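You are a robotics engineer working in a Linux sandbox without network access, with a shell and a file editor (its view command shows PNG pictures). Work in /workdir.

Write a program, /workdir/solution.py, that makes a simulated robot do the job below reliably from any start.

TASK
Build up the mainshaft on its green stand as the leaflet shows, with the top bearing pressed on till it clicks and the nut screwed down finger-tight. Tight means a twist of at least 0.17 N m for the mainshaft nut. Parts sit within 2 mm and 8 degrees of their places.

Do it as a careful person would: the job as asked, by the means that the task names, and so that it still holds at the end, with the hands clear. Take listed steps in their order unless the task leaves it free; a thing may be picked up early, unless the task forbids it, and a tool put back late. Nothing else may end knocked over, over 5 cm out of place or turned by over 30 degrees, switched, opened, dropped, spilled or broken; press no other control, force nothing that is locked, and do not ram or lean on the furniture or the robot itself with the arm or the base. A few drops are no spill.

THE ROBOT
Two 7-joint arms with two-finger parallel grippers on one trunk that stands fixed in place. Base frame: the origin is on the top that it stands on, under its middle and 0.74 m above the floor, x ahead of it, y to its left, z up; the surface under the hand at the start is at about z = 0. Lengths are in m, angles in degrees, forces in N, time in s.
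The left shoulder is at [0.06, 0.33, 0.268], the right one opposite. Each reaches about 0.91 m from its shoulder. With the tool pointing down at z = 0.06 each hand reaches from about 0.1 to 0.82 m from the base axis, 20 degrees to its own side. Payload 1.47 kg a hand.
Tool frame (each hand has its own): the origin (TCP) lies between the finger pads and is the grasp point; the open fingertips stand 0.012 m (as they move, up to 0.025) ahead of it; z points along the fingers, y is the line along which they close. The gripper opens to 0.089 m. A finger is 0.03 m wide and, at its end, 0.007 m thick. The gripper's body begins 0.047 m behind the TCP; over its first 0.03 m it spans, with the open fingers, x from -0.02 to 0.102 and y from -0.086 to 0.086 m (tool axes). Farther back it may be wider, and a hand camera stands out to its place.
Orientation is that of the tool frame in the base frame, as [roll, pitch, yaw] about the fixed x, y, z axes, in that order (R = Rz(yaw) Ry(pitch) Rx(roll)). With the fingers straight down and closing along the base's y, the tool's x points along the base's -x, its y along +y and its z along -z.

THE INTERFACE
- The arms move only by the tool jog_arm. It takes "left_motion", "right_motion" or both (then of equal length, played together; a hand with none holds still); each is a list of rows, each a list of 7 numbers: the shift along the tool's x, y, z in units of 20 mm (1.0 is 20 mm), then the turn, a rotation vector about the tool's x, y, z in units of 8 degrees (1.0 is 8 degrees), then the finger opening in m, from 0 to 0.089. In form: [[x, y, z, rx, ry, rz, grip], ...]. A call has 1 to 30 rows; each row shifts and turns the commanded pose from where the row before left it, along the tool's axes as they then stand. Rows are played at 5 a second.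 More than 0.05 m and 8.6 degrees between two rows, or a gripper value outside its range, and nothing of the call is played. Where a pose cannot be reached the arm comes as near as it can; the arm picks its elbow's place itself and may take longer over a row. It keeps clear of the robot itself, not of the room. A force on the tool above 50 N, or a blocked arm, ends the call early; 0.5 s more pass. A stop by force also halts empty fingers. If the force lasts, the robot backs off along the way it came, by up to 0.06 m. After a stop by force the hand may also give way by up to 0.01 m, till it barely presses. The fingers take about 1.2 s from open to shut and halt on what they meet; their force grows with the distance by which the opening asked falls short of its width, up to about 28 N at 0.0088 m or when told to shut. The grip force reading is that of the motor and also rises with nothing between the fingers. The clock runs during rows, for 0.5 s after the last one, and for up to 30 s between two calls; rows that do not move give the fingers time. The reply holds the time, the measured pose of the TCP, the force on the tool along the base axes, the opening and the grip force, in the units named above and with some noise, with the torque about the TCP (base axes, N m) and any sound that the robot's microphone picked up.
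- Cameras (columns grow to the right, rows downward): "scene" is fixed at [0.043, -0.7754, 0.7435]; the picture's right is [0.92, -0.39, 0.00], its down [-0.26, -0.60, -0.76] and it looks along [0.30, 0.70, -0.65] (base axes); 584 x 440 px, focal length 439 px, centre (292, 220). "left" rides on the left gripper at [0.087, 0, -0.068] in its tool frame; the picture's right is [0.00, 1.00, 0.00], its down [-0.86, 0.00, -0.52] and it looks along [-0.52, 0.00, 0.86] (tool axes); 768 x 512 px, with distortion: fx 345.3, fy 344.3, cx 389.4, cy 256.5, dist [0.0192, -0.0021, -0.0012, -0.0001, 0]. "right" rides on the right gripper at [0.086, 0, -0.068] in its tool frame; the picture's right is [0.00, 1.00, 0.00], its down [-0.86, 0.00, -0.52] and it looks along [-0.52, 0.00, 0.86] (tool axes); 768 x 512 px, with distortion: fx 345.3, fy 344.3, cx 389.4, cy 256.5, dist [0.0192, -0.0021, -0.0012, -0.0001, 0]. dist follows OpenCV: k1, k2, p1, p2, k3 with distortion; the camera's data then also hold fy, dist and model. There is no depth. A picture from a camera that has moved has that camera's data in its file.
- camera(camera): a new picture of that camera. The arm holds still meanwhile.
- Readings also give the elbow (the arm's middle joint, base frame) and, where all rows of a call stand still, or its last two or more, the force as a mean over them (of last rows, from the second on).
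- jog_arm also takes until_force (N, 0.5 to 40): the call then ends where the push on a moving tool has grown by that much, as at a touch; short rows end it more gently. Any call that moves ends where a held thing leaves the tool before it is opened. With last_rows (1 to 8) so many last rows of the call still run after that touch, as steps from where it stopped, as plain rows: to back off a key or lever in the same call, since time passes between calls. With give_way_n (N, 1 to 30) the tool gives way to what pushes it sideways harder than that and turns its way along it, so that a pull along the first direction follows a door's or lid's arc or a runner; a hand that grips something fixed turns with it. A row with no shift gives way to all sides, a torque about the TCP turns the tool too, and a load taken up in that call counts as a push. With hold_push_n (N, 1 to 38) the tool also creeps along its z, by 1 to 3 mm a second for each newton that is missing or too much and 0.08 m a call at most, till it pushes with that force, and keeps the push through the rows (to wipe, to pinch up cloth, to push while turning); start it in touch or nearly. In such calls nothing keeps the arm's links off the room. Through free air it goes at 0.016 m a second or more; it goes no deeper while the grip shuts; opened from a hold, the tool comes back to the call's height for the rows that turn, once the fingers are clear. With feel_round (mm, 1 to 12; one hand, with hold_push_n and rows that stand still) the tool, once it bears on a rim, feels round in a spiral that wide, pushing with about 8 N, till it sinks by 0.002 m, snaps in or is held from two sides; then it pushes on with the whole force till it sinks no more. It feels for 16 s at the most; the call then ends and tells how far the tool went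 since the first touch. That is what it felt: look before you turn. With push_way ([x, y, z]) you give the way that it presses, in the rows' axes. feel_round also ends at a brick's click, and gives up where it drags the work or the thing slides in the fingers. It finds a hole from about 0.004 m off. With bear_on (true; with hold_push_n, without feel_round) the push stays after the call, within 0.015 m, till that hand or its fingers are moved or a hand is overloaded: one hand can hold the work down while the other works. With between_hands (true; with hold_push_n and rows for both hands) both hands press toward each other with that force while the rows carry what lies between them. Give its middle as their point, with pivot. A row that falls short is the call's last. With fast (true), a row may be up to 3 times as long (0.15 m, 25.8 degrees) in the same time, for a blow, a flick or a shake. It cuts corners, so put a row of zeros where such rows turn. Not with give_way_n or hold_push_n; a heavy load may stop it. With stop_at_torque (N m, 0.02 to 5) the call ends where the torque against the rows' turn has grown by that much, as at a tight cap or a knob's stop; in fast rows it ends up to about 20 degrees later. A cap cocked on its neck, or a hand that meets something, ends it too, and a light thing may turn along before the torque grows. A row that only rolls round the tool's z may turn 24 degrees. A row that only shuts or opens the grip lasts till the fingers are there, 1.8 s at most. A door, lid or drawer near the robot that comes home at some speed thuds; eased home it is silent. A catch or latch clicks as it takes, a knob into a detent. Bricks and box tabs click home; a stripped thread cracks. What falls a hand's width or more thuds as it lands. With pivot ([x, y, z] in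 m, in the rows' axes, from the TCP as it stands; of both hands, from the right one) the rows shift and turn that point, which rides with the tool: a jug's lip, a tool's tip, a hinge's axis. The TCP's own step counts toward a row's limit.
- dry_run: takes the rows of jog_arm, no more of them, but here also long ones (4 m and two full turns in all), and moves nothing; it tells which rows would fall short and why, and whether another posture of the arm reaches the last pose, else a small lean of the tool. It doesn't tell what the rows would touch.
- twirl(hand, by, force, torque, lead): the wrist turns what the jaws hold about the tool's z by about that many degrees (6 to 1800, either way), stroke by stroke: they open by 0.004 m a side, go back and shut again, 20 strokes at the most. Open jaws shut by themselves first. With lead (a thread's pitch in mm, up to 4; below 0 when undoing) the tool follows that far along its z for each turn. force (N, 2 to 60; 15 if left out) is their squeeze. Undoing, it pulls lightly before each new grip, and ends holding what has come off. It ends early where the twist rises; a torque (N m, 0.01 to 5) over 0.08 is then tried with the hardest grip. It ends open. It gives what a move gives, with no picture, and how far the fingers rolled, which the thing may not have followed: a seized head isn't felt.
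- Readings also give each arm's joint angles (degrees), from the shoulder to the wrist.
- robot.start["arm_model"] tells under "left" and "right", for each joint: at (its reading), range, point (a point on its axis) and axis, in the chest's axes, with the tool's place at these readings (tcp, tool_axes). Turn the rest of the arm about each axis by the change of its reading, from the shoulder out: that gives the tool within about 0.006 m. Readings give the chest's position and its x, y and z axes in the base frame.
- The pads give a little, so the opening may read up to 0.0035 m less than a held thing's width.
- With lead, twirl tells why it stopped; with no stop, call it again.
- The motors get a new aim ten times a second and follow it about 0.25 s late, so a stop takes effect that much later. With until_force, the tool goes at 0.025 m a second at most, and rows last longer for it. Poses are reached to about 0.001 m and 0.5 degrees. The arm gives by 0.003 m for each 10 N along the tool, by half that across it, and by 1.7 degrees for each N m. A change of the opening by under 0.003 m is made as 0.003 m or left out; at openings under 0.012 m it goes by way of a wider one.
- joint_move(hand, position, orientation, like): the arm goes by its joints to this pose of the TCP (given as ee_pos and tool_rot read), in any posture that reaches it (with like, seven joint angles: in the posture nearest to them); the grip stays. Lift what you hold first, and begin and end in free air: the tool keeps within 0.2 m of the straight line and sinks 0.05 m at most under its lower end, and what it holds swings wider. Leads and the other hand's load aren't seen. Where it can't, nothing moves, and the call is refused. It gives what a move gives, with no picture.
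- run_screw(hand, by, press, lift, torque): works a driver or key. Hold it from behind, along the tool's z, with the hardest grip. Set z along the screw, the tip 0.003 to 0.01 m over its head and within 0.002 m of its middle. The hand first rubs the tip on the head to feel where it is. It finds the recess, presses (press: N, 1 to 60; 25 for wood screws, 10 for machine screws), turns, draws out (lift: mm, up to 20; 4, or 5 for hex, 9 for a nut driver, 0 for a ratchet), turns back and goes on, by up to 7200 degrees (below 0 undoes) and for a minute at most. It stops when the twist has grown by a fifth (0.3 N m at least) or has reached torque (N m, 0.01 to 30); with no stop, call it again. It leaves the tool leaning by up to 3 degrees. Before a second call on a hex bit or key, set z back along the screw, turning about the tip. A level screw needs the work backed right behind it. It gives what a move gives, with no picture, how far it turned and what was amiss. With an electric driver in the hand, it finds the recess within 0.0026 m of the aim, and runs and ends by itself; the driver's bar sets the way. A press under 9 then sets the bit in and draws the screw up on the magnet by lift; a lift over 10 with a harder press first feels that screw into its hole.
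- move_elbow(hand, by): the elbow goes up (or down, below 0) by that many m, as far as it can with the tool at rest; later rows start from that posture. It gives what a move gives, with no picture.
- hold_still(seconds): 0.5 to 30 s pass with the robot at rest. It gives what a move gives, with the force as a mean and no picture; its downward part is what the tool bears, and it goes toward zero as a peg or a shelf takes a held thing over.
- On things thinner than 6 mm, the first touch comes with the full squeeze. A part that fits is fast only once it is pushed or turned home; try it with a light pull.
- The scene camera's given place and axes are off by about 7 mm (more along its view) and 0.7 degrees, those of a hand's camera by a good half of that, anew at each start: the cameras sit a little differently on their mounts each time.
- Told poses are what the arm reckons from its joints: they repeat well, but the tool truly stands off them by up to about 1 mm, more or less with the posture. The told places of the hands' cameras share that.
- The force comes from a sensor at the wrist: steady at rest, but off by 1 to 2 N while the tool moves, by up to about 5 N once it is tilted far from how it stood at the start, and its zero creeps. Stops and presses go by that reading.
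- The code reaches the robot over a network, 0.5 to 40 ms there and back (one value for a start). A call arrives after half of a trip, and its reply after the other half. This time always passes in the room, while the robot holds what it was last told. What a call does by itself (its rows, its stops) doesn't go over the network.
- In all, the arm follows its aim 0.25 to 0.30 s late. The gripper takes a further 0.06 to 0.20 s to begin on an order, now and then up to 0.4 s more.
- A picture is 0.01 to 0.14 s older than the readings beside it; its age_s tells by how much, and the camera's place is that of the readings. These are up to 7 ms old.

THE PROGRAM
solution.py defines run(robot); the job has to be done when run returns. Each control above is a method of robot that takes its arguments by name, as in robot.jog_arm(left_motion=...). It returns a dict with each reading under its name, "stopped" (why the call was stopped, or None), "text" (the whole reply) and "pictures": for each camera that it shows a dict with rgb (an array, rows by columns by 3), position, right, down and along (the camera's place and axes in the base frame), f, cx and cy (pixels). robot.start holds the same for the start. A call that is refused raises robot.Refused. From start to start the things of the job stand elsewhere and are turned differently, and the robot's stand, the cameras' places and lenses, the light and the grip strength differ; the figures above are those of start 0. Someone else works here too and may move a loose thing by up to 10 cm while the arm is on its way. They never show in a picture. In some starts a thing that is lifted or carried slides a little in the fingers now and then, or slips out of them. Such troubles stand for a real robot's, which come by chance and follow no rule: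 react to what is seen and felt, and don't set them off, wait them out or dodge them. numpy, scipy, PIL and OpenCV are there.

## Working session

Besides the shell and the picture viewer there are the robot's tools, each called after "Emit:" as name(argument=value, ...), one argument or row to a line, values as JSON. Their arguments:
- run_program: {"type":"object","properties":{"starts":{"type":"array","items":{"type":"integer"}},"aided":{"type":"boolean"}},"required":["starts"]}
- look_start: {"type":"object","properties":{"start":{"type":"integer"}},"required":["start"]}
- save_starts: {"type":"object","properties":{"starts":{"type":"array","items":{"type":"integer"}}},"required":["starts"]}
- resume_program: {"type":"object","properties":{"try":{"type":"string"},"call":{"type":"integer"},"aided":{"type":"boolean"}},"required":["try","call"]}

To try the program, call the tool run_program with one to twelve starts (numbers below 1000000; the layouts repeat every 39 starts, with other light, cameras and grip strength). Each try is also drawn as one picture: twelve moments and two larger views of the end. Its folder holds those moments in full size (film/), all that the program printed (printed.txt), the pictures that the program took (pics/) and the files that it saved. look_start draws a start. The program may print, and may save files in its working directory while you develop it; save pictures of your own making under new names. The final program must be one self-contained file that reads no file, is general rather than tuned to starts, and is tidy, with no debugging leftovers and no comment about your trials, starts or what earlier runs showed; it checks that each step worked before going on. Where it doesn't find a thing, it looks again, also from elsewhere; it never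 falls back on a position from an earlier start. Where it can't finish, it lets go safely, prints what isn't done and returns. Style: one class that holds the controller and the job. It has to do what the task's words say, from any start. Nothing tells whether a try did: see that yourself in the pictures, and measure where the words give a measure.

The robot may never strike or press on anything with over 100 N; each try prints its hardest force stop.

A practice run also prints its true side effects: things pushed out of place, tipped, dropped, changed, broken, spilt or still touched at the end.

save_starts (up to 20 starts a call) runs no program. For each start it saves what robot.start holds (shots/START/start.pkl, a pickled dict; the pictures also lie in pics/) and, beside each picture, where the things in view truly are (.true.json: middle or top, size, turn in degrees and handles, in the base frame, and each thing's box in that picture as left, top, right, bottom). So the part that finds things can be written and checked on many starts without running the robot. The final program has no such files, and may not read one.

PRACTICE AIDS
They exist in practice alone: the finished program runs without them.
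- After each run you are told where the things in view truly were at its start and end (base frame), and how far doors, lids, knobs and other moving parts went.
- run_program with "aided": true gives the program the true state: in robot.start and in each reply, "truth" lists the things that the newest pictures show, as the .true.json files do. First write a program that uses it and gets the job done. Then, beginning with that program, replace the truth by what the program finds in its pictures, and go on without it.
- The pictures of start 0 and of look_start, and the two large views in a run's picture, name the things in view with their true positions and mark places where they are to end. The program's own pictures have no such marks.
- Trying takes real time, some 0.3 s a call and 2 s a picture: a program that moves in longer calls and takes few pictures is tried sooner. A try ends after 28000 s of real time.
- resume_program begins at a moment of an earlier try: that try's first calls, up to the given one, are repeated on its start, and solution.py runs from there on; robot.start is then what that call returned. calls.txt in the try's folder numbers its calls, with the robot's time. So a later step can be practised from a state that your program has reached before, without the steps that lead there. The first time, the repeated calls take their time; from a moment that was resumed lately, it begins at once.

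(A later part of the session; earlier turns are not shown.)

```bash
cd /workdir; ls; wc -l src/*.py dev/*.py; cat src/a_head.py
```

```text
dev
m.png
m2.png
mont.py
o0.txt
o1.txt
p.txt
pics
runs
shots
solution.py
src
start0
t.py
t2.py
t_list.py
   133 src/a_head.py
   332 src/b_motion.py
   163 src/c1_views.py
    76 src/c2_calib.py
   109 src/c3_fit.py
   287 src/c4_find.py
   117 src/d_grasp.py
   475 src/e_job.py
    91 dev/base.py
    16 dev/cam.py
    21 dev/close.py
    21 dev/dump.py
    18 dev/e1.py
    31 dev/e2.py
    35 dev/e3.py
    56 dev/e4.py
    13 dev/fits.py
    16 dev/ident.py
     8 dev/mk.py
    13 dev/offline.py
    18 dev/reach.py
    13 dev/show.py
    16 dev/sights.py
    17 dev/stats.py
    42 dev/sv.py
    15 dev/truth.py
    97 dev/x1.py
    66 dev/x2.py
    28 dev/x3.py
    59 dev/x4.py
    80 dev/x5.py
    21 dev/x5_tail.py
  2503 total
"""Builds up the gearbox mainshaft on its stand with a two-armed robot."""
import heapq
from contextlib import suppress
from types import SimpleNamespace as Record

import cv2
import numpy as np
from scipy import ndimage
from scipy.optimize import least_squares
from scipy.spatial.transform import Rotation

HANDS = ("left", "right")
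UP = np.array([0.0, 0.0, 1.0])
WIDE = 0.089

# The leaflet's steps, each with the height at which the part's underside comes to rest.
STEPS = (("copper", 0.054), ("needle", 0.058), ("red", 0.058), ("brass", 0.078), ("hub", 0.084),
         ("shift", 0.081), ("brass", 0.102), ("needle", 0.102), ("blue", 0.102), ("yellow", 0.128),
         ("spacer", 0.145), ("green", 0.157), ("bearing", 0.173), ("washer", 0.187), ("nut", 0.190))

# Width, height, and how far above its underside the fingertips take hold of a part.
KINDS = {
    "copper": Record(name="copper thrust ring", width=0.042, height=0.004, hold=-0.001),
    "needle": Record(name="needle bearing", width=0.031, height=0.026, hold=0.013),
    "red": Record(name="red-ringed gear", width=0.057, height=0.026, hold=0.008),
    "brass": Record(name="brass synchro ring", width=0.050, height=0.006, hold=-0.001),
    "hub": Record(name="synchro hub", width=0.045, height=0.018, hold=0.007),
    "shift": Record(name="shift sleeve", width=0.060, height=0.024, hold=0.013),
    "blue": Record(name="blue-ringed gear", width=0.052, height=0.025, hold=0.014),
    "yellow": Record(name="yellow-ringed gear", width=0.047, height=0.017, hold=0.006),
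    "spacer": Record(name="distance sleeve", width=0.034, height=0.012, hold=0.003),
    "green": Record(name="green-ringed gear", width=0.040, height=0.015, hold=0.004),
    "bearing": Record(name="mainshaft bearing", width=0.047, height=0.014, hold=0.003),
    "washer": Record(name="lock washer", width=0.031, height=0.003, hold=-0.001),
    "nut": Record(name="mainshaft nut", width=0.024, height=0.013, hold=0.003),
    "red upturned": Record(name="upturned red-ringed gear", width=0.057, height=0.026, hold=0.014),
    "blue upturned": Record(name="upturned blue-ringed gear", width=0.052, height=0.025, hold=0.007),
}
# Each kind's shape in mm: the rings that make it up (bore radius, outer radius, bottom, top), and the
# circles that show as edges (radius, height, weight).
SHAPES = {
    "copper": (((13, 21, 0, 4),), ((20.4, 4, 1), (13.1, 4, 1), (20.6, 0.2, 0.8), (13.1, 0.2, 0.8))),
    "needle": (((13.2, 15.5, 0, 26),), ((15.3, 26, 1), (13.2, 26, 0.7), (15.3, 0, 1))),
    "red": (((15.9, 28.5, 0, 18), (15.9, 20, 18, 26)), ((15.9, 26, 1), (20, 26, 0.8), (23.4, 20, 0.8), (28.5, 0, 0.2))),
    "brass": (((20.3, 24.7, 0, 6),), ((20.3, 6, 1), (20.3, 0, 1), (24.7, 6, 0.5), (24.7, 0, 0.4))),
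    "hub": (((13, 22.5, 0, 18),), ((22.5, 18, 1), (13.2, 18, 0.8), (22.5, 0, 0.8))),
    "shift": (((26.2, 29.9, 0, 24), (23, 27, 3, 21)),
              ((26.2, 24, 1), (23, 21, 1), (23, 3, 1), (29.7, 23, 0.7), (29.9, 16, 0.8), (29.9, 8, 0.8), (29.9, 0.5, 0.8))),
    "blue": (((15.8, 26, 6, 25),), ((22.6, 25, 1), (17.8, 25, 1), (15.8, 25, 0.7), (26, 6, 0.2))),
    "yellow": (((12.9, 23.3, 0, 17),), ((20.5, 17, 1), (15.4, 17, 1), (12.9, 17, 0.5), (23.3, 0, 0.2))),
    "spacer": (((13.2, 16.9, 0, 12),), ((13.4, 12, 1), (16.4, 12, 1), (16.8, 0.2, 0.6), (13.3, 0.2, 0.6))),
    "green": (((13, 20, 0, 15),), ((17.5, 15, 1), (13.9, 15, 1), (20, 0, 0.2))),
    "bearing": (((10.2, 23.4, 0, 14),), ((20, 14, 1), (13.6, 14, 1), (10.4, 14, 0.8), (22.8, 14, 0.7), (23.3, 0.3, 0.4))),
    "washer": (((8.7, 15.4, 0, 3),), ((15.3, 2.5, 1), (8.8, 2.5, 1), (15.3, 0.5, 1), (8.8, 0.5, 1))),
    "nut": (((7.4, 11.9, 0, 13),), ((7.4, 13, 1), (11.9, 13, 1.5), (11.9, 0, 0.6))),
    "red upturned": (((15.9, 28.5, 8, 26),), ((15.8, 26, 1.5), (16.2, 0, 0.8), (26.5, 26, 0.3))),
    "blue upturned": (((15.8, 26, 0, 17), (15.8, 19.5, 17, 25)), ((16, 25, 1), (19.4, 25, 1), (20.2, 19, 0.6), (25.1, 19, 0.4))),
    "tip": (((0, 8, 0, 20),), ((7.7, 20, 3),)),
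}
# A circle on each kind's top (radius and height in mm), and its colour there beside the grey bench's:
# the logarithms of red and of blue over green, and the least and the most of the brightness.
FACES = {
    "copper": (17, 4, 0.48, -0.48, -1.3, 1), "needle": (14.2, 26, -0.02, 0.05, -3, -0.5),
    "red": (22, 20, 0.73, -0.05, -1.3, 1), "brass": (22, 6, 0.23, -0.73, -1.3, 1),
    "hub": (17.5, 18, -0.04, 0.08, -3, -0.3), "shift": (27.3, 24, 0, 0, -0.8, 1),
    "blue": (20.2, 25, -0.44, 0.52, -1.3, 1), "yellow": (17.5, 17, 0.16, -1.1, -1.3, 1),
    "spacer": (14.7, 12, 0, 0, -0.7, 1), "green": (15.5, 15, -0.7, -0.5, -1.3, 1),
    "bearing": (16.5, 14, 0, 0.02, -3, -0.3), "washer": (12, 3, -0.03, 0.07, -3, -0.5),
    "nut": (10, 13, 0, 0, -0.7, 1),
    "red upturned": (22, 26, -0.02, 0.03, -1, 1), "blue upturned": (19, 25, 0, 0, -1, 1),
}
# The gears whose two sides differ, as they look upside down.
UPTURNED = {"red upturned": "red", "blue upturned": "blue"}
BLACK = ("needle", "hub", "washer")
SPLINED = ("hub", "yellow", "green")
# Where a part's underside stops until it is pressed or screwed home.
CATCHES = {"bearing": 0.175, "nut": 0.1997}
NUT_PITCH = 1.5
NUT_TORQUE = 0.25
SHAFT_TOP = 0.208
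SPLINE_TOP = 0.173
BOARD = 0.009
PEDESTAL = 0.008
WOOD = (0.13, -0.2)
NOTHING = (np.zeros((0, 3)), np.zeros(0))
EMPTY = Record(centre=np.array([0.0, 0.0, 0.02]), axis=-UP)
PALM = 0.047
LENS = np.array([0.087, 0.0, -0.068])
GAZE = np.array([[0.0, 1.0, 0.0], [-0.857, 0.0, -0.515], [-0.515, 0.0, 0.857]])

# Balls that fill an arm: joint, axis and distance along it, axis and distance aside, radius.
NEAR_BALLS = ((1, 2, 0.0, 1, 0.0, 0.05), (1, 2, 0.0, 1, 0.045, 0.05), (1, 2, 0.0, 1, 0.085, 0.05),
              (1, 2, 0.07, 1, 0.08, 0.048), (1, 2, 0.115, 1, 0.04, 0.048), (1, 2, 0.15, 1, 0.0, 0.047),
              (1, 2, 0.2, 1, 0.0, 0.046), (1, 2, 0.25, 1, 0.0, 0.046))
ELBOW_BALLS = ((3, 4, 0.0, 3, 0.0, 0.048), (3, 4, 0.0, 3, -0.045, 0.046), (3, 4, 0.0, 3, -0.085, 0.046),
               (4, 4, -0.3, 3, -0.07, 0.044), (4, 4, -0.26, 3, -0.03, 0.043), (4, 4, -0.22, 3, 0.0, 0.042))
FAR_BALLS = ((4, 4, -0.17, 5, 0.0, 0.04), (4, 4, -0.12, 5, -0.035, 0.032), (4, 4, -0.08, 5, -0.06, 0.03),
             (4, 4, -0.04, 5, -0.06, 0.032), (4, 4, 0.0, 5, -0.055, 0.04), (4, 4, 0.0, 5, 0.0, 0.043))
# Balls that fill the wrist, the gripper's body and its camera: place in the tool frame, radius.
BODY_BALLS = ((0, 0, -0.27, 0.041), (0, 0, -0.235, 0.041), (0, 0, -0.2, 0.041), (0, 0, -0.165, 0.041),
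              (0, 0, -0.13, 0.039), (0, 0.02, -0.1, 0.032), (0, -0.02, -0.1, 0.032),
              (0, 0, -0.07, 0.023), (0, 0.03, -0.07, 0.023), (0, -0.03, -0.07, 0.023),
              (0.085, 0, -0.068, 0.021), (0.058, 0, -0.098, 0.014))
# Balls that fill a finger: x, y from its pad outward, z from its tip, radius.
FINGER_BALLS = ((0, 0.024, -0.06, 0.02), (0, 0.012, -0.04, 0.017),
                (-0.009, 0.005, -0.02, 0.006), (0.009, 0.005, -0.02, 0.006),
                (-0.0115, 0.0035, -0.0035, 0.0035), (0, 0.0035, -0.0035, 0.0035),
                (0.0115, 0.0035, -0.0035, 0.0035))


class MainshaftBuilder:
    """The controller of both arms and the job that it does."""

    def __init__(self, robot):
        self.robot = robot
        self.state = robot.start
        self.arms = {hand: self.read_arm(hand) for hand in HANDS}
        self.random = np.random.default_rng(0)
        self.sounds = ""
        self.stand = None
        self.stack_top = 0.0
        self.free_ahead = 0.0
        self.views = []
        self.parts = []
        self.refuted = []
        self.boards = []
        self.clutter = np.zeros((0, 4))
        self.bare = np.zeros((0, 3))
        self.needed = [name for name, _ in STEPS]
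        self.mishaps = 0
        self.surveyed = False
        self.on_the_shaft = False
```

```bash
cd /workdir; cat src/e_job.py
```

```text
    # ------------------------------------------------------------ handling parts

    def go_to(self, plans, purpose):
        """Takes a hand to the start of the first of these plans that works, and returns that plan."""
        tried = []
        for plan in plans:
            hand = plan.hand
            if len(tried) < 12 and all(old.hand != hand or np.abs(plan.hover - old.hover).max() > 25
                                       or abs(plan.axes[2, 0] - old.axes[2, 0]) > 0.1 for old in tried):
                tried.append(plan)
                other = HANDS[hand == "left"]
                there = (self.arms[other].held is not None or self.park(other)) and self.travel(hand, plan.hover)
                self.arms[hand].way_out = None
                self.check_hold(hand)
                rows = self.rows(hand, plan.place, plan.axes, plan.opening, 0.01) if there else []
                if there and not self.robot.dry_run(**{hand + "_motion": rows[:30]}).get(hand + " hand would fall short"):
                    self.arms[hand].way_out = self.arms[hand].aim
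                    return plan
                print("no way", there, hand, plan.hover.round())  # DEBUG
        raise RuntimeError(f"no way was found to {purpose}")

    def withdraw(self, hand):
        """Takes the hand straight back to where it came in from."""
        arm = self.arms[hand]
        if arm.way_out is not None:
            self.move(hand, arm.way_out[0], stride=0.025)
            arm.way_out = None

    def holds(self, hand):
        """Whether the fingers are shut on something as wide as the held part."""
        width = KINDS[self.arms[hand].held.kind].width
        return self.state[hand + "_grasp_force"] > 10 and abs(self.state[hand + "_gripper_width"] - width) < 0.0045

    def check_hold(self, hand):
        held = self.arms[hand].held
        if held is not None and not self.holds(hand):
            raise RuntimeError(f"the {KINDS[held.kind].name} slipped out of the fingers")

    def let_go(self, hand, spare=0.012):
        arm = self.arms[hand]
        self.move(hand, opening=KINDS[arm.held.kind].width + spare)
        arm.held = None

    def approach(self, plan, part):
        """Closes in on a part under the camera's eye; returns the grasp, or None where the plan no longer fits."""
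        kind = KINDS[part.kind]
        for back, doubts in ((0.035, (0.002, 0.004, 0.006, 0.009, 0.009)), (0.012, (0.001, 0.002, 0.004))):
            before = part.centre
            self.sight(plan.hand, part, doubts)
            pose = self.grasp_pose(part, plan.yaw, plan.pitch, plan.spare)
            if (pose is None or np.linalg.norm(part.centre - before) > 1.2 * doubts[-1] + 0.001
                    or np.linalg.norm(pose.place - plan.place) > 0.008 or np.abs(pose.axes - plan.axes).max() > 0.15):
                return None
            above = pose.place + (back + kind.height - kind.hold) * plan.way
            if not self.move(plan.hand, above, pose.axes, plan.opening, stride=0.025):
                return None
        return pose

    def close_on(self, hand, part, pose):
        """Feels its way down round the part and shuts the fingers; tells whether they hold it."""
        kind, arm = KINDS[part.kind], self.arms[hand]
        growth = self.tip_reach(kind.width) - self.tip_reach(arm.opening)
        thin = kind.height < 0.008 and part.centre[2] - self.ground_height(part.centre[None])[0] < kind.height
        if not self.move(hand, pose.place - thin * (growth + 0.004) * UP, stride=0.01, until_force=5):
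            self.report("touch %.1f" % (1000 * (arm.aim[0][2] - pose.place[2])), hand)  # DEBUG
            if self.pose(hand)[0][2] > pose.place[2] + 0.004:
                return False
            self.move(hand, arm.aim[0] + (growth + 0.0005) * UP)
        self.move(hand, opening=kind.width - 0.012)
        place, axes = self.pose(hand)
        axis = axes.T @ part.axis * (1, 0, 1)
        arm.held = Record(kind=part.kind, centre=axes.T @ (part.centre - place) * (1, 0, 1),
                          axis=-np.sign(axis[2]) * self.unit(axis), mark=axes.T @ part.mark)
        self.report("closed", hand)  # DEBUG
        return self.holds(hand)

    def take(self, part):
        """Picks a part up from the bench; returns the hand that holds it."""
        name = KINDS[part.kind].name
        for _ in range(5):
            plan = self.go_to(self.grasp_plans(part), "the " + name)
            hand, arm = plan.hand, self.arms[plan.hand]
            print("plan", hand, plan.yaw, plan.pitch, plan.spare, round(plan.cost, 2), plan.hover.round())  # DEBUG
            pose = self.approach(plan, part)
            if (pose and self.close_on(hand, part, pose)
                    and self.move(hand, arm.aim[0] + 0.02 * plan.way, stride=0.01) and self.holds(hand)):
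                self.parts = [other for other in self.parts if other is not part]
                self.withdraw(hand)
                self.check_hold(hand)
                return hand
            if arm.held is not None:
                self.move(hand, pose.place, stride=0.01, until_force=3)
                self.let_go(hand, plan.spare)
            self.withdraw(hand)
        self.refuted.append((part.kind, part.centre))
        raise RuntimeError(f"the {name} could not be picked up")

    def put_down(self, hand):
        """Stands the held part on a bare place from which it can be taken to the shaft."""
        arm, held = self.arms[hand], self.arms[hand].held
        kind = KINDS[held.kind]
        pitch = np.degrees(np.arctan2(-held.axis[0], -held.axis[2]))
        spots = self.bare[self.post_distance(self.bare, self.part_posts()) > 0.035]
        detour = (np.linalg.norm((spots - arm.aim[0])[:, :2], axis=1)
                  + 2 * np.abs(np.linalg.norm(spots[:, :2] - self.stand, axis=1) - 0.2))
        for spot in spots[np.argsort(detour)]:
            part = Record(kind=held.kind, centre=np.r_[spot[:2], self.ground_height(spot[None])[0] + kind.height / 2],
                          axis=UP, mark=np.array([1.0, 0, 0]), score=1.0)
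            poses = [Record(place=part.centre + 0.008 * UP - axes @ held.centre, axes=axes, cost=0.0)
                     for axes in (self.down(yaw, np.clip(pitch, -72, 22)) for yaw in range(0, 360, 20))]
            self.free_ahead = 0.0
            plans = self.reach_plans(hand, poses, kind.width + 0.012, wrists=(0, -70, 70), way=UP)
            if plans and plans[0].cost < 1.5 and any(
                    self.arms[plan.hand].over_shaft and plan.pitch == 0 and plan.cost < 1.2 for plan in self.grasp_plans(part)):
                break
        else:
            raise RuntimeError(f"there is no room to put the {kind.name} down")
        plan = self.go_to(plans, f"put the {kind.name} down")
        self.move(hand, plan.place + 0.015 * UP, plan.axes, stride=0.02)
        self.move(hand, plan.place - 0.014 * UP, stride=0.005, until_force=3)
        self.report("put down pitch %.0f" % pitch, hand)  # DEBUG
        self.move(hand, arm.aim[0] + 0.001 * UP)
        flat = arm.aim[1] @ (0, 1, 0)
        part.mark = self.unit(np.cross(flat, UP))
        self.let_go(hand)
        self.withdraw(hand)
        self.parts.append(part)

    def turn_over(self, giver):
        """Passes the held part to the other hand, which takes it from its other side; returns that hand.

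        The taker's fingers go between the giver's; on the narrow nut they stop short of them instead.
        """
        taker, held = HANDS[giver == "left"], self.arms[giver].held
        name, way = self.upright(held.kind), np.array([0.0, self.arms[taker].side, 0.0])
        kind, lay, middle = KINDS[name], self.swing(UP, way), np.array([0.3, 0.0, 0.42])
        search = dict(swivels=(0, -30, 30), wrists=(-90, 90))
        poses = [Record(place=middle + lay @ pose.place, axes=lay @ pose.axes, cost=0.0)
                 for pose in self.level_poses(held, np.zeros(3), range(0, 360, 30))]
        offer = self.go_to(self.reach_plans(giver, poses, kind.width, back=0.0, way=way, **search),
                           f"turn the {kind.name} over")
        across, depth, spare = np.cross(way, offer.axes[:, 1]), kind.height / 2 - kind.hold, 0.026
        if name == "nut":
            across, depth, spare = offer.axes[:, 1], held.centre[2] - self.tip_reach(kind.width) - 0.0015, 0.012
        place = middle + (depth - self.tip_reach(kind.width)) * way
        poses = [Record(place=place, axes=np.c_[np.cross(y, way), y, way], cost=0.0) for y in (across, -across)]
        plan = self.go_to(self.reach_plans(taker, poses, WIDE, back=0.13, way=-way, **search), f"take the {kind.name} over")
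        self.check_hold(giver)
        self.move(taker, place - 0.04 * way, opening=kind.width + spare)
        self.move(taker, place, stride=0.01, until_force=5)
        self.report("at handover", taker)  # DEBUG
        self.move(taker, opening=kind.width - 0.012)
        self.report("handed", taker)  # DEBUG
        self.arms[taker].held = Record(kind=name, centre=plan.axes.T @ (middle - self.pose(taker)[0]) * (1, 0, 1),
                                       axis=-UP, mark=np.array([0.0, 1.0, 0.0]))
        if not self.holds(taker):
            self.let_go(taker, spare)
            self.withdraw(taker)
            raise RuntimeError(f"the {kind.name} could not be turned over")
        self.let_go(giver, spare)
        self.withdraw(taker)
        self.check_hold(taker)
        return taker

    # ------------------------------------------------------------ work at the shaft

    def on_shaft(self, hand, underside, axes=None):
        """Where the TCP stands when the held part is on the shaft with its underside at this height."""
        arm = self.arms[hand]
        axes = arm.aim[1] if axes is None else axes
        return np.r_[arm.shaft, underside + KINDS[arm.held.kind].height / 2] - axes @ arm.held.centre

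    def underside(self, hand):
        """The height of the held part's underside."""
        place, axes = self.pose(hand)
        held = self.arms[hand].held
        return (place + axes @ held.centre)[2] - KINDS[held.kind].height / 2

    @staticmethod
    def deepest(held, seat):
        """The lowest height to which the palm lets a held part's underside go down the shaft."""
        lean, slope, depth = -held.axis[0], -held.axis[2], held.centre[2] + PALM
        if depth * lean - (0.02 + held.centre[0]) * slope > 0.016:
            return seat - 0.002
        room = min((depth - 0.008 * abs(lean)) / slope - 0.004, 0.07)
        return max(seat - 0.002, SHAFT_TOP - room - KINDS[held.kind].height / 2)

    def hang_over_shaft(self, hand, seat):
        """Brings the held part over the shaft, level and centred; tells whether its hold allows that."""
        arm, held = self.arms[hand], self.arms[hand].held
        for _ in range(3):
            low = self.deepest(held, seat) + KINDS[held.kind].height / 2
            plans = self.shaft_plans(hand, held, low) if arm.over_shaft and -0.92 < held.axis[0] < 0.53 else []
            if not plans:
                return False
            self.go_to(plans, "the shaft")
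            centre, axis = held.centre, held.axis
            self.measure_held(hand)
            if np.linalg.norm(held.centre - centre) < 0.005 and self.angle(held.axis, axis) < 5:
                break
        axes = self.swing(arm.aim[1] @ held.axis, UP) @ arm.aim[1]
        self.move_exactly(hand, self.on_shaft(hand, SHAFT_TOP + 0.004, axes), axes)
        self.check_hold(hand)
        return True

    def centre_by_touch(self, hand):
        """Touches the shaft's thread with four sides of the held part's bore, and takes the middle."""
        arm, held = self.arms[hand], self.arms[hand].held
        play = min(ring[0] for ring in SHAPES[held.kind][0]) / 1000 - 0.008 - 0.0015 * (held.kind in SPLINED)
        if play < 0.002:
            return True
        if not self.move(hand, self.on_shaft(hand, 0.191), stride=0.005, until_force=4):
            return False
        across = arm.aim[1][:, 1]
        for way in (np.cross(across, UP), across):
            middle, touches = self.on_shaft(hand, 0.191), []
            for side in (way, -way):
                self.move(hand, middle + max(play - 0.003, 0) * side, stride=0.01)
                if self.move(hand, middle + (play + 0.005) * side, stride=0.0008, until_force=2.5):
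                    return False
                self.check_hold(hand)
                touches.append((self.pose(hand)[0] - middle) @ way)
                self.report("gauge %.2f" % (touches[-1] * 1000), hand)  # DEBUG
            print("    GAUGE %s %s shift %.2f play %.2f/%.2f" % (held.kind, hand, 500 * sum(touches), 500 * (touches[0] - touches[1]), play * 1000))  # DEBUG
            arm.shaft = arm.shaft + 0.4 * np.mean(touches) * way[:2]
            held.centre = held.centre - 0.6 * np.mean(touches) * (arm.aim[1].T @ way)
        self.move(hand, self.on_shaft(hand, 0.191), stride=0.01)
        return True

    def lower(self, hand, seat):
        """Lowers the held part as far as the palm allows, or till it touches; tells whether it is past all steps."""
        held = self.arms[hand].held
        deepest = self.deepest(held, seat)
        self.move(hand, self.on_shaft(hand, deepest), stride=0.0025, until_force=4)
        self.report(f"lower {deepest*1000:.1f} -> {self.underside(hand)*1000:.1f}", hand)  # DEBUG
        self.check_hold(hand)
        if deepest < 0.12:
            return self.underside(hand) < seat + 0.0045
        slack = 0.009 if held.kind == "washer" else 0.004
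        return self.underside(hand) < max(CATCHES.get(held.kind, seat), SPLINE_TOP - 0.012) + slack

    def mesh_splines(self, hand, seat):
        """Feels at three angles how deep the part sinks on the pointed splines, and turns it to the gaps."""
        first, heights, gap = self.arms[hand].aim[1], [self.underside(hand)], 0.0
        for trial, twist in enumerate((20, -20, 0, 3, -3)):
            if trial == 2:
                gap = np.degrees(np.angle(-np.array(heights) @ np.exp(2j * np.pi * np.array([0, 1, -1]) / 3))) / 6
            self.move(hand, self.on_shaft(hand, SPLINE_TOP + 0.004))
            axes = self.turn(UP, gap + twist) @ first
            self.move_exactly(hand, self.on_shaft(hand, SPLINE_TOP + 0.004, axes), axes)
            if self.lower(hand, seat):
                return True
            heights.append(self.underside(hand))
        return False

    def feel_in(self, hand, seat):
        """Lets the held part feel for the shaft's middle where it has caught on a step."""
        arm, height = self.arms[hand], self.underside(hand)
        self.note(self.robot.jog_arm(**{hand + "_motion": [[0, 0, 0, 0, 0, 0, arm.opening]] * 3}, hold_push_n=4,
                                     feel_round=3, push_way=(arm.aim[1].T @ -UP).tolist()))
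        self.report(f"felt -> {self.underside(hand)*1000:.1f}", hand)  # DEBUG
        arm.aim = (self.pose(hand)[0], arm.aim[1])
        self.check_hold(hand)
        if self.underside(hand) < height - 0.002:
            arm.held.centre += arm.aim[1].T @ ((self.on_shaft(hand, 0) - arm.aim[0]) * (1, 1, 0))
        return self.lower(hand, seat)

    def lead_down(self, hand, seat):
        """Leads the held part from over the shaft past its steps; tells whether it got there."""
        name, self.sounds = self.arms[hand].held.kind, ""
        if not self.centre_by_touch(hand):
            return False
        if seat <= SPLINE_TOP:
            self.move_exactly(hand, self.on_shaft(hand, 0.19 if name == "bearing" else SPLINE_TOP + 0.003))
        self.peek(hand)  # DEBUG
        through = self.lower(hand, seat)
        for _ in range(2):
            if not through and name in SPLINED and self.underside(hand) < SPLINE_TOP + 0.005:
                through = self.mesh_splines(hand, seat)
            if not through:
                through = self.feel_in(hand, seat)
        if through and SHAPES[name][0][0][0] > 15:
            self.move_exactly(hand, self.on_shaft(hand, self.underside(hand)))
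            self.peek(hand)  # DEBUG
        return through

    def slip_on(self, hand, seat):
        """Slips the held part onto the shaft, or else puts it down for a better hold."""
        for _ in range(3):
            if self.arms[hand].held.kind in UPTURNED:
                hand = self.turn_over(hand)
            if not self.hang_over_shaft(hand, seat):
                break
            if self.arms[hand].held.kind not in UPTURNED and self.lead_down(hand, seat):
                self.on_the_shaft = True
                self.let_go(hand)
                self.withdraw(hand)
                return
            self.withdraw(hand)
        self.put_down(hand)

    def hand_at_shaft(self, opening):
        """Brings an empty hand over the shaft with its fingers straight down, and returns it."""
        hands = sorted((hand for hand in HANDS if self.arms[hand].over_shaft), key=self.parked)
        plan = self.go_to([plan for hand in hands for plan in self.shaft_plans(hand, EMPTY, 0.185)[:20]], "the shaft")
        self.move_exactly(plan.hand, np.r_[self.arms[plan.hand].shaft, SHAFT_TOP + 0.035], plan.axes)
        self.move(plan.hand, opening=opening)
        return plan.hand

    def take_off(self, part):
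        """Takes hold of a part that has stuck on the shaft and lifts it off; returns the hand, or None.

        Deep down the hand has to lean, so that the palm passes the shaft; it can then lead the part to its seat.
        """
        kind, done = KINDS[part.kind], STEPS[:len(STEPS) - len(self.needed)]
        floor = max([STEPS[0][1]] + [seat + top / 1000 for name, seat in done for _, outer, _, top in SHAPES[name][0]
                                     if outer / 1000 > kind.width / 2 - 0.0015])
        depth = 0.0 if part.kind == "nut" else min(kind.height / 2 + 0.003, 0.007)
        corner = np.r_[part.centre[:2], max(part.centre[2] - depth, floor + 0.0015)]
        opening, poses = min(kind.width + 0.026, WIDE), []
        for yaw in range(0, 360, 15):
            for pitch in (0, 41, 47, 53):
                axes = self.down(yaw, pitch)
                lean = self.angle(part.axis, -axes[:, 2])
                if lean < 64:
                    poses.append(Record(place=corner - axes @ (0.014 * (pitch > 0), 0, self.tip_reach(kind.width)), axes=axes,
                                        cost=(pitch > 0) * (0.5 + abs(lean - 45) / 20) + 6 * abs(axes[:, 1] @ part.axis)))
        back = SHAFT_TOP + 0.03 - part.centre[2] + kind.height / 2
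        plans = [plan for hand in HANDS if self.arms[hand].over_shaft
                 for plan in self.reach_plans(hand, poses, opening, part, (0, -30, 30), (0, -70, 70), back, way=UP)]
        plan = self.go_to(sorted(plans, key=lambda plan: plan.cost), f"the {kind.name} on the shaft")
        hand, arm = plan.hand, self.arms[plan.hand]
        print("take off", hand, (plan.axes.T @ part.axis).round(2), plan.axes[2, 0].round(2), round(plan.cost, 2), plan.hover.round())  # DEBUG
        self.move(hand, opening=opening)
        if self.close_on(hand, part, plan) and self.move(hand, arm.way_out[0], stride=0.005, until_force=12) and self.holds(hand):
            self.on_the_shaft = False
            return hand
        if arm.held is not None:
            self.let_go(hand)
        self.withdraw(hand)
        return None

    def press_bearing(self):
        """Presses the bearing with both fingertips; tells whether it has clicked home."""
        hand = self.hand_at_shaft(0.023)
        arm = self.arms[hand]
        top = CATCHES["bearing"] + KINDS["bearing"].height + self.tip_reach(arm.opening)
        self.move(hand, np.r_[arm.shaft, top - 0.008], stride=0.005, until_force=5)
        self.report("on bearing", hand)  # DEBUG
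        for force in (26, 33) if self.pose(hand)[0][2] < top + 0.004 else ():
            if "snap" not in self.sounds:
                self.note(self.robot.jog_arm(**{hand + "_motion": [[0, 0, 0, 0, 0, 0, arm.opening]] * 15}, hold_push_n=force))
                self.report("pressed", hand)  # DEBUG
                arm.aim = (self.pose(hand)[0], arm.aim[1])
        for _ in range(2):
            self.move(hand, arm.aim[0] + 0.008 * UP)
        self.withdraw(hand)
        return "snap" in self.sounds

    def tighten_nut(self, nut):
        """Screws the nut down; tells whether it has come tight."""
        kind = KINDS["nut"]
        hand = self.hand_at_shaft(kind.width + 0.014)
        arm = self.arms[hand]
        height = np.clip(nut.centre[2] - kind.height / 2, STEPS[-1][1], CATCHES["nut"]) + kind.hold
        self.move(hand, np.r_[arm.shaft, height + self.tip_reach(kind.width)], stride=0.01, until_force=5)
        tight = False
        for _ in range(5):
            self.note(self.robot.twirl(hand=hand, by=1080, lead=NUT_PITCH, torque=NUT_TORQUE, force=20))
            self.report("twirl", hand)  # DEBUG
            tight = "torque" in (self.state["stopped"] or "")
            arm.aim = self.pose(hand)
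            self.move(hand, opening=kind.width + 0.014)
            axes = self.chain(hand, np.r_[self.joints(hand)[:6], 0])[3][0]
            if tight or not self.move(hand, np.r_[arm.shaft, arm.aim[0][2]], self.swing(axes[:, 2], -UP) @ axes):
                break
        self.withdraw(hand)
        return tight

    def see_home(self, name, seat):
        """Makes sure that the part on the shaft has got to its seat; else takes it off and tries anew.

        A bearing or a nut that will not take hold has landed upside down after a fall.
        """
        part = self.find_on_shaft(name, seat)
        seated = self.sits(part, CATCHES.get(name, seat))
        if seated and name in CATCHES:
            fast = self.press_bearing() if name == "bearing" else self.tighten_nut(part)
            part = self.find_on_shaft(name, seat)
            if fast and not self.sits(part, seat):
                raise RuntimeError(f"the {KINDS[name].name} is not down on its seat")
            if fast:
                return True
        elif seated:
            return True
        hand = self.take_off(part)
        if hand is not None:
            self.slip_on(self.turn_over(hand) if seated else hand, seat)
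        return False

    # ------------------------------------------------------------------- the job

    def fetch(self, name):
        """Picks up a part of this kind; returns the hand that holds it."""
        found = [part for part in self.parts if self.upright(part.kind) == name]
        if not found:
            raise RuntimeError(f"the {KINDS[name].name} was not found")
        return self.take(max(found, key=lambda part: part.score))

    def clear_stand(self):
        """Moves away parts that lie so near the shaft that the stack would hang over them."""
        for part in list(self.parts):
            if np.linalg.norm(part.centre[:2] - self.stand) < 0.075:
                self.put_down(self.take(part))

    def do_step(self, name, seat):
        """Does one step of the leaflet, taking it up again where an earlier attempt broke off."""
        if not self.surveyed:
            self.survey()
        if self.on_the_shaft is None:
            self.on_the_shaft = bool(self.find_on_shaft(name, seat).score > (0.25 if self.lacks(name, self.parts) else 0.55))
        if not self.stack_top and not self.on_the_shaft:
            self.clear_stand()
        for _ in range(6):
            if not self.on_the_shaft:
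                self.slip_on(self.fetch(name), seat)
            if self.on_the_shaft and self.see_home(name, seat):
                self.stack_top, self.on_the_shaft = max(self.stack_top, seat + KINDS[name].height), False
                self.needed.remove(name)
                return
        raise RuntimeError(f"the {KINDS[name].name} does not go onto its seat")

    def recover(self):
        """Frees both hands safely after a mishap."""
        for hand, arm in self.arms.items():
            arm.aim = self.pose(hand)
            if arm.held is not None:
                aside = np.linalg.norm(arm.aim[0][:2] - self.stand)
                if self.holds(hand) and (aside > 0.03 or self.underside(hand) > SHAFT_TOP - 0.003):
                    self.withdraw(hand)
                    with suppress(RuntimeError, self.robot.Refused):
                        self.put_down(hand)
            if arm.held is not None:
                if np.linalg.norm(self.pose(hand)[0][:2] - self.stand) < 0.06:
                    self.on_the_shaft = None
                elif self.holds(hand):
                    arm.way_out = arm.aim
                    self.move(hand, arm.aim[0] * (1, 1, 0), stride=0.01, until_force=3)
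                self.let_go(hand)
            self.withdraw(hand)
        self.surveyed = bool(self.on_the_shaft)

    def build(self):
        """Goes through the leaflet's steps and folds the arms away."""
        while self.needed and self.mishaps < 7:
            name, seat = STEPS[-len(self.needed)]
            print("==", name, self.state["time"])  # DEBUG
            try:
                self.do_step(name, seat)
                self.mishaps = 0
            except (RuntimeError, self.robot.Refused) as why:
                print(f"Mishap: {why}.")
                self.mishaps += 1
                self.recover()
        for hand in HANDS:
            self.park(hand)
        if self.needed:
            print("Not done: " + ", ".join(KINDS[name].name for name in self.needed) + ".")
        else:
            print("The mainshaft is built up, with the bearing pressed home and the nut tight.")


def run(robot):
    MainshaftBuilder(robot).build()
```

```bash
cd /workdir; cat src/d_grasp.py
```

```text
    # ------------------------------------------------------------ choosing grasps

    def ground_height(self, points):
        """Height of the bench, of a board or of the stand's plate under these points."""
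        slabs = self.boards + ([Record(centre=self.stand, yaw=0.0, half=0.05)] if self.stand is not None else [])
        height = np.zeros(points.shape[:-1])
        for slab in slabs:
            local = (points[..., :2] - slab.centre) @ self.turn(UP, slab.yaw)[:2, :2]
            height[(np.abs(local) < slab.half + 0.004).all(axis=-1)] = BOARD + 0.001 * (slab.centre is self.stand)
        return height

    def grasp_pose(self, part, yaw, pitch, spare):
        """The tool pose whose fingers close across the part, or None where the ground is in their way."""
        kind = KINDS[part.kind]
        if self.lies(part):
            bearing = np.degrees(np.arctan2(part.axis[1], part.axis[0]))
            upright, period, point, most = np.eye(3), 180, part.centre - 0.008 * UP, 0.012
        else:
            axis = part.axis * np.sign(part.axis[2])
            upright, point = self.swing(UP, axis), part.centre + (kind.hold - kind.height / 2) * axis
            flat = upright.T @ part.mark
            bearing, period = (np.degrees(np.arctan2(flat[1], flat[0])) + 90, 60) if part.kind == "nut" else (yaw, 1)
            most = 0.6 * (kind.height - kind.hold) + 0.0003
        yaw = bearing + period * round((yaw - bearing) / period)
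        axes, reach = upright @ self.down(yaw, pitch), self.tip_reach(kind.width)
        place = point - axes @ (np.clip(pitch * 0.0004, -0.007, 0.007), 0, reach)
        corners = place + np.array([(x, side * (kind.width / 2 + y), reach) for x in (-0.015, 0, 0.015)
                                    for y in (0.002, 0.005 + spare / 2) for side in (-1, 1)]) @ axes.T
        lift = max(0.0, (self.ground_height(corners) + 0.001 - corners[:, 2]).max())
        return Record(place=place + lift * UP, axes=axes, yaw=yaw, pitch=pitch, spare=spare,
                      cost=abs(pitch) / 60 + 250 * lift) if lift < most else None

    def reach_plans(self, hand, poses, opening, part=None, swivels=(0,), wrists=(0,), back=0.08, ahead=0.003,
                    way=None):
        """Ways for this hand to come straight in to one of these poses, the best first."""
        if not poses:
            return []
        places, axes = np.array([p.place for p in poses]), np.array([p.axes for p in poses])
        ways = self.unit(UP - axes[:, :, 2]) if way is None else np.tile(way, (len(poses), 1))
        near, soft, own = np.full((3, len(poses)), 1.0)
        for distance in (0, 0.015, 0.04, back / 2, back) + (-ahead / 2, -ahead) * bool(ahead > 0.09):
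            balls, radii = self.hand_balls(hand, places + distance * ways, axes, opening, with_load=False)
            gaps = np.minimum(self.room_distance(balls), self.post_distance(balls, self.part_posts(part))) - radii
            bulk = radii > 0.01
            gaps[:, bulk] = np.minimum(gaps[:, bulk], balls[:, bulk, 2] - radii[bulk] - BOARD)
            if distance < 0 or (way is not None and part is not None):
                gaps[:, len(BODY_BALLS):] = 1
            near = np.minimum(near, gaps.min(axis=1))
            soft = np.minimum(soft, (self.post_distance(balls, self.clutter) - radii).min(axis=1))
            own = np.minimum(own, (self.body_distance(balls) - radii).min(axis=1))
        kept = np.flatnonzero(near > 0.002)
        if not len(kept):
            return []
        q, index = self.postures(hand, places[kept], axes[kept], swivels, wrists)
        index = kept[index]
        hover, gap = q, np.full(len(q), 1.0)
        for distance in np.linspace(-ahead, back, 4):
            if not len(q):
                return []
            hover, valid = self.solve(hand, places[index] + distance * ways[index], axes[index], hover, rounds=6)
            gap = np.minimum(gap, self.clearance(hand, hover, opening))
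            valid &= gap > 0.003
            q, hover, gap, index = q[valid], hover[valid], gap[valid], index[valid]
        plans = []
        for posture, above, room, i in zip(q, hover, gap, index):
            cost = (poses[i].cost + 2 * np.exp(-near[i] / 0.004) + 3 * np.exp(-room / 0.012)
                    + 60 * np.clip(0.01 - soft[i], 0, 0.03) + 150 * max(0.022 - own[i], 0) + max(posture[1], 0) / 100
                    + abs(posture[2]) / 80 + abs(posture[4]) / 200 + abs(posture[6]) / 1000
                    + np.maximum(np.abs(posture[[3, 4, 6]]) - (168, 100, 140), 0).sum() / 30)
            plans.append(Record(**{**vars(poses[i]), "cost": cost}, hand=hand, hover=above, way=ways[i], back=back,
                                opening=opening))
        return sorted(plans, key=lambda plan: plan.cost)

    def grasp_plans(self, part):
        """Ways to take a part, the best first; awkward ones are only sought where plain ones fail."""
        width = KINDS[part.kind].width
        pitches = (-50, -42, -58) if self.lies(part) else (0, 8, 15, -15, -28, -40, -55)
        steep = () if self.lies(part) else (-48, -62, -70)
        self.free_ahead = part.centre[0] + width / 2 + 0.018
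        plans = []
        for some, swivels, wrists, spare, good in (
                (pitches[:1], (0,), (0,), 0.018, 0.6), (pitches[1:], (0,), (0, -70, 70), 0.018, 1.8),
                (pitches + steep, (-30, 30, -60, 60), (0, -90, 90), 0.018, 2.8),
                (pitches + steep, (0, -45, 45), (0,), 0.007, 0)):
            poses = [self.grasp_pose(part, yaw, pitch, spare) for yaw in range(0, 360, 15) for pitch in some]
            poses = list({(round(pose.yaw) % 360, pose.pitch): pose for pose in poses if pose}.values())
            for hand, arm in self.arms.items():
                if arm.grey is not None and np.linalg.norm((part.centre - arm.point[0])[:2]) < 0.8:
                    for plan in self.reach_plans(hand, poses, width + spare, part, swivels, wrists):
                        plan.cost += (0.3 * (plan.pitch != 0) + 0.5 * (not arm.over_shaft) + 1.0 * (spare < 0.01)
                                      + self.random.uniform(0, self.mishaps))
                        plans.append(plan)
            plans.sort(key=lambda plan: plan.cost)
            if plans and plans[0].cost < good:
                break
        return plans

    def level_poses(self, held, middle, yaws):
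        """Tool poses that hold the part level with its middle at this point."""
        poses = []
        for yaw in yaws:
            axes = self.swing(self.down(yaw) @ held.axis, UP) @ self.down(yaw)
            poses.append(Record(place=middle - axes @ held.centre, axes=axes, cost=0.0))
        return poses

    def shaft_plans(self, hand, held, low):
        """Ways to lower a held part onto the shaft, down to this height of its middle."""
        arm = self.arms[hand]
        poses = self.level_poses(held, np.r_[arm.shaft, SHAFT_TOP + 0.004], range(0, 360, 20))
        for swivels in ((0,), (-30, 30, -60, 60)):
            plans = self.reach_plans(hand, poses, 0.05, swivels=swivels, back=0.05, ahead=SHAFT_TOP - low, way=UP)
            if plans:
                break
        for plan in plans:
            plan.cost += max(abs(plan.hover[6]) - 60, 0) / 50 + np.abs(plan.hover - self.joints(hand)).max() / 300
        return sorted(plans, key=lambda plan: plan.cost)
```

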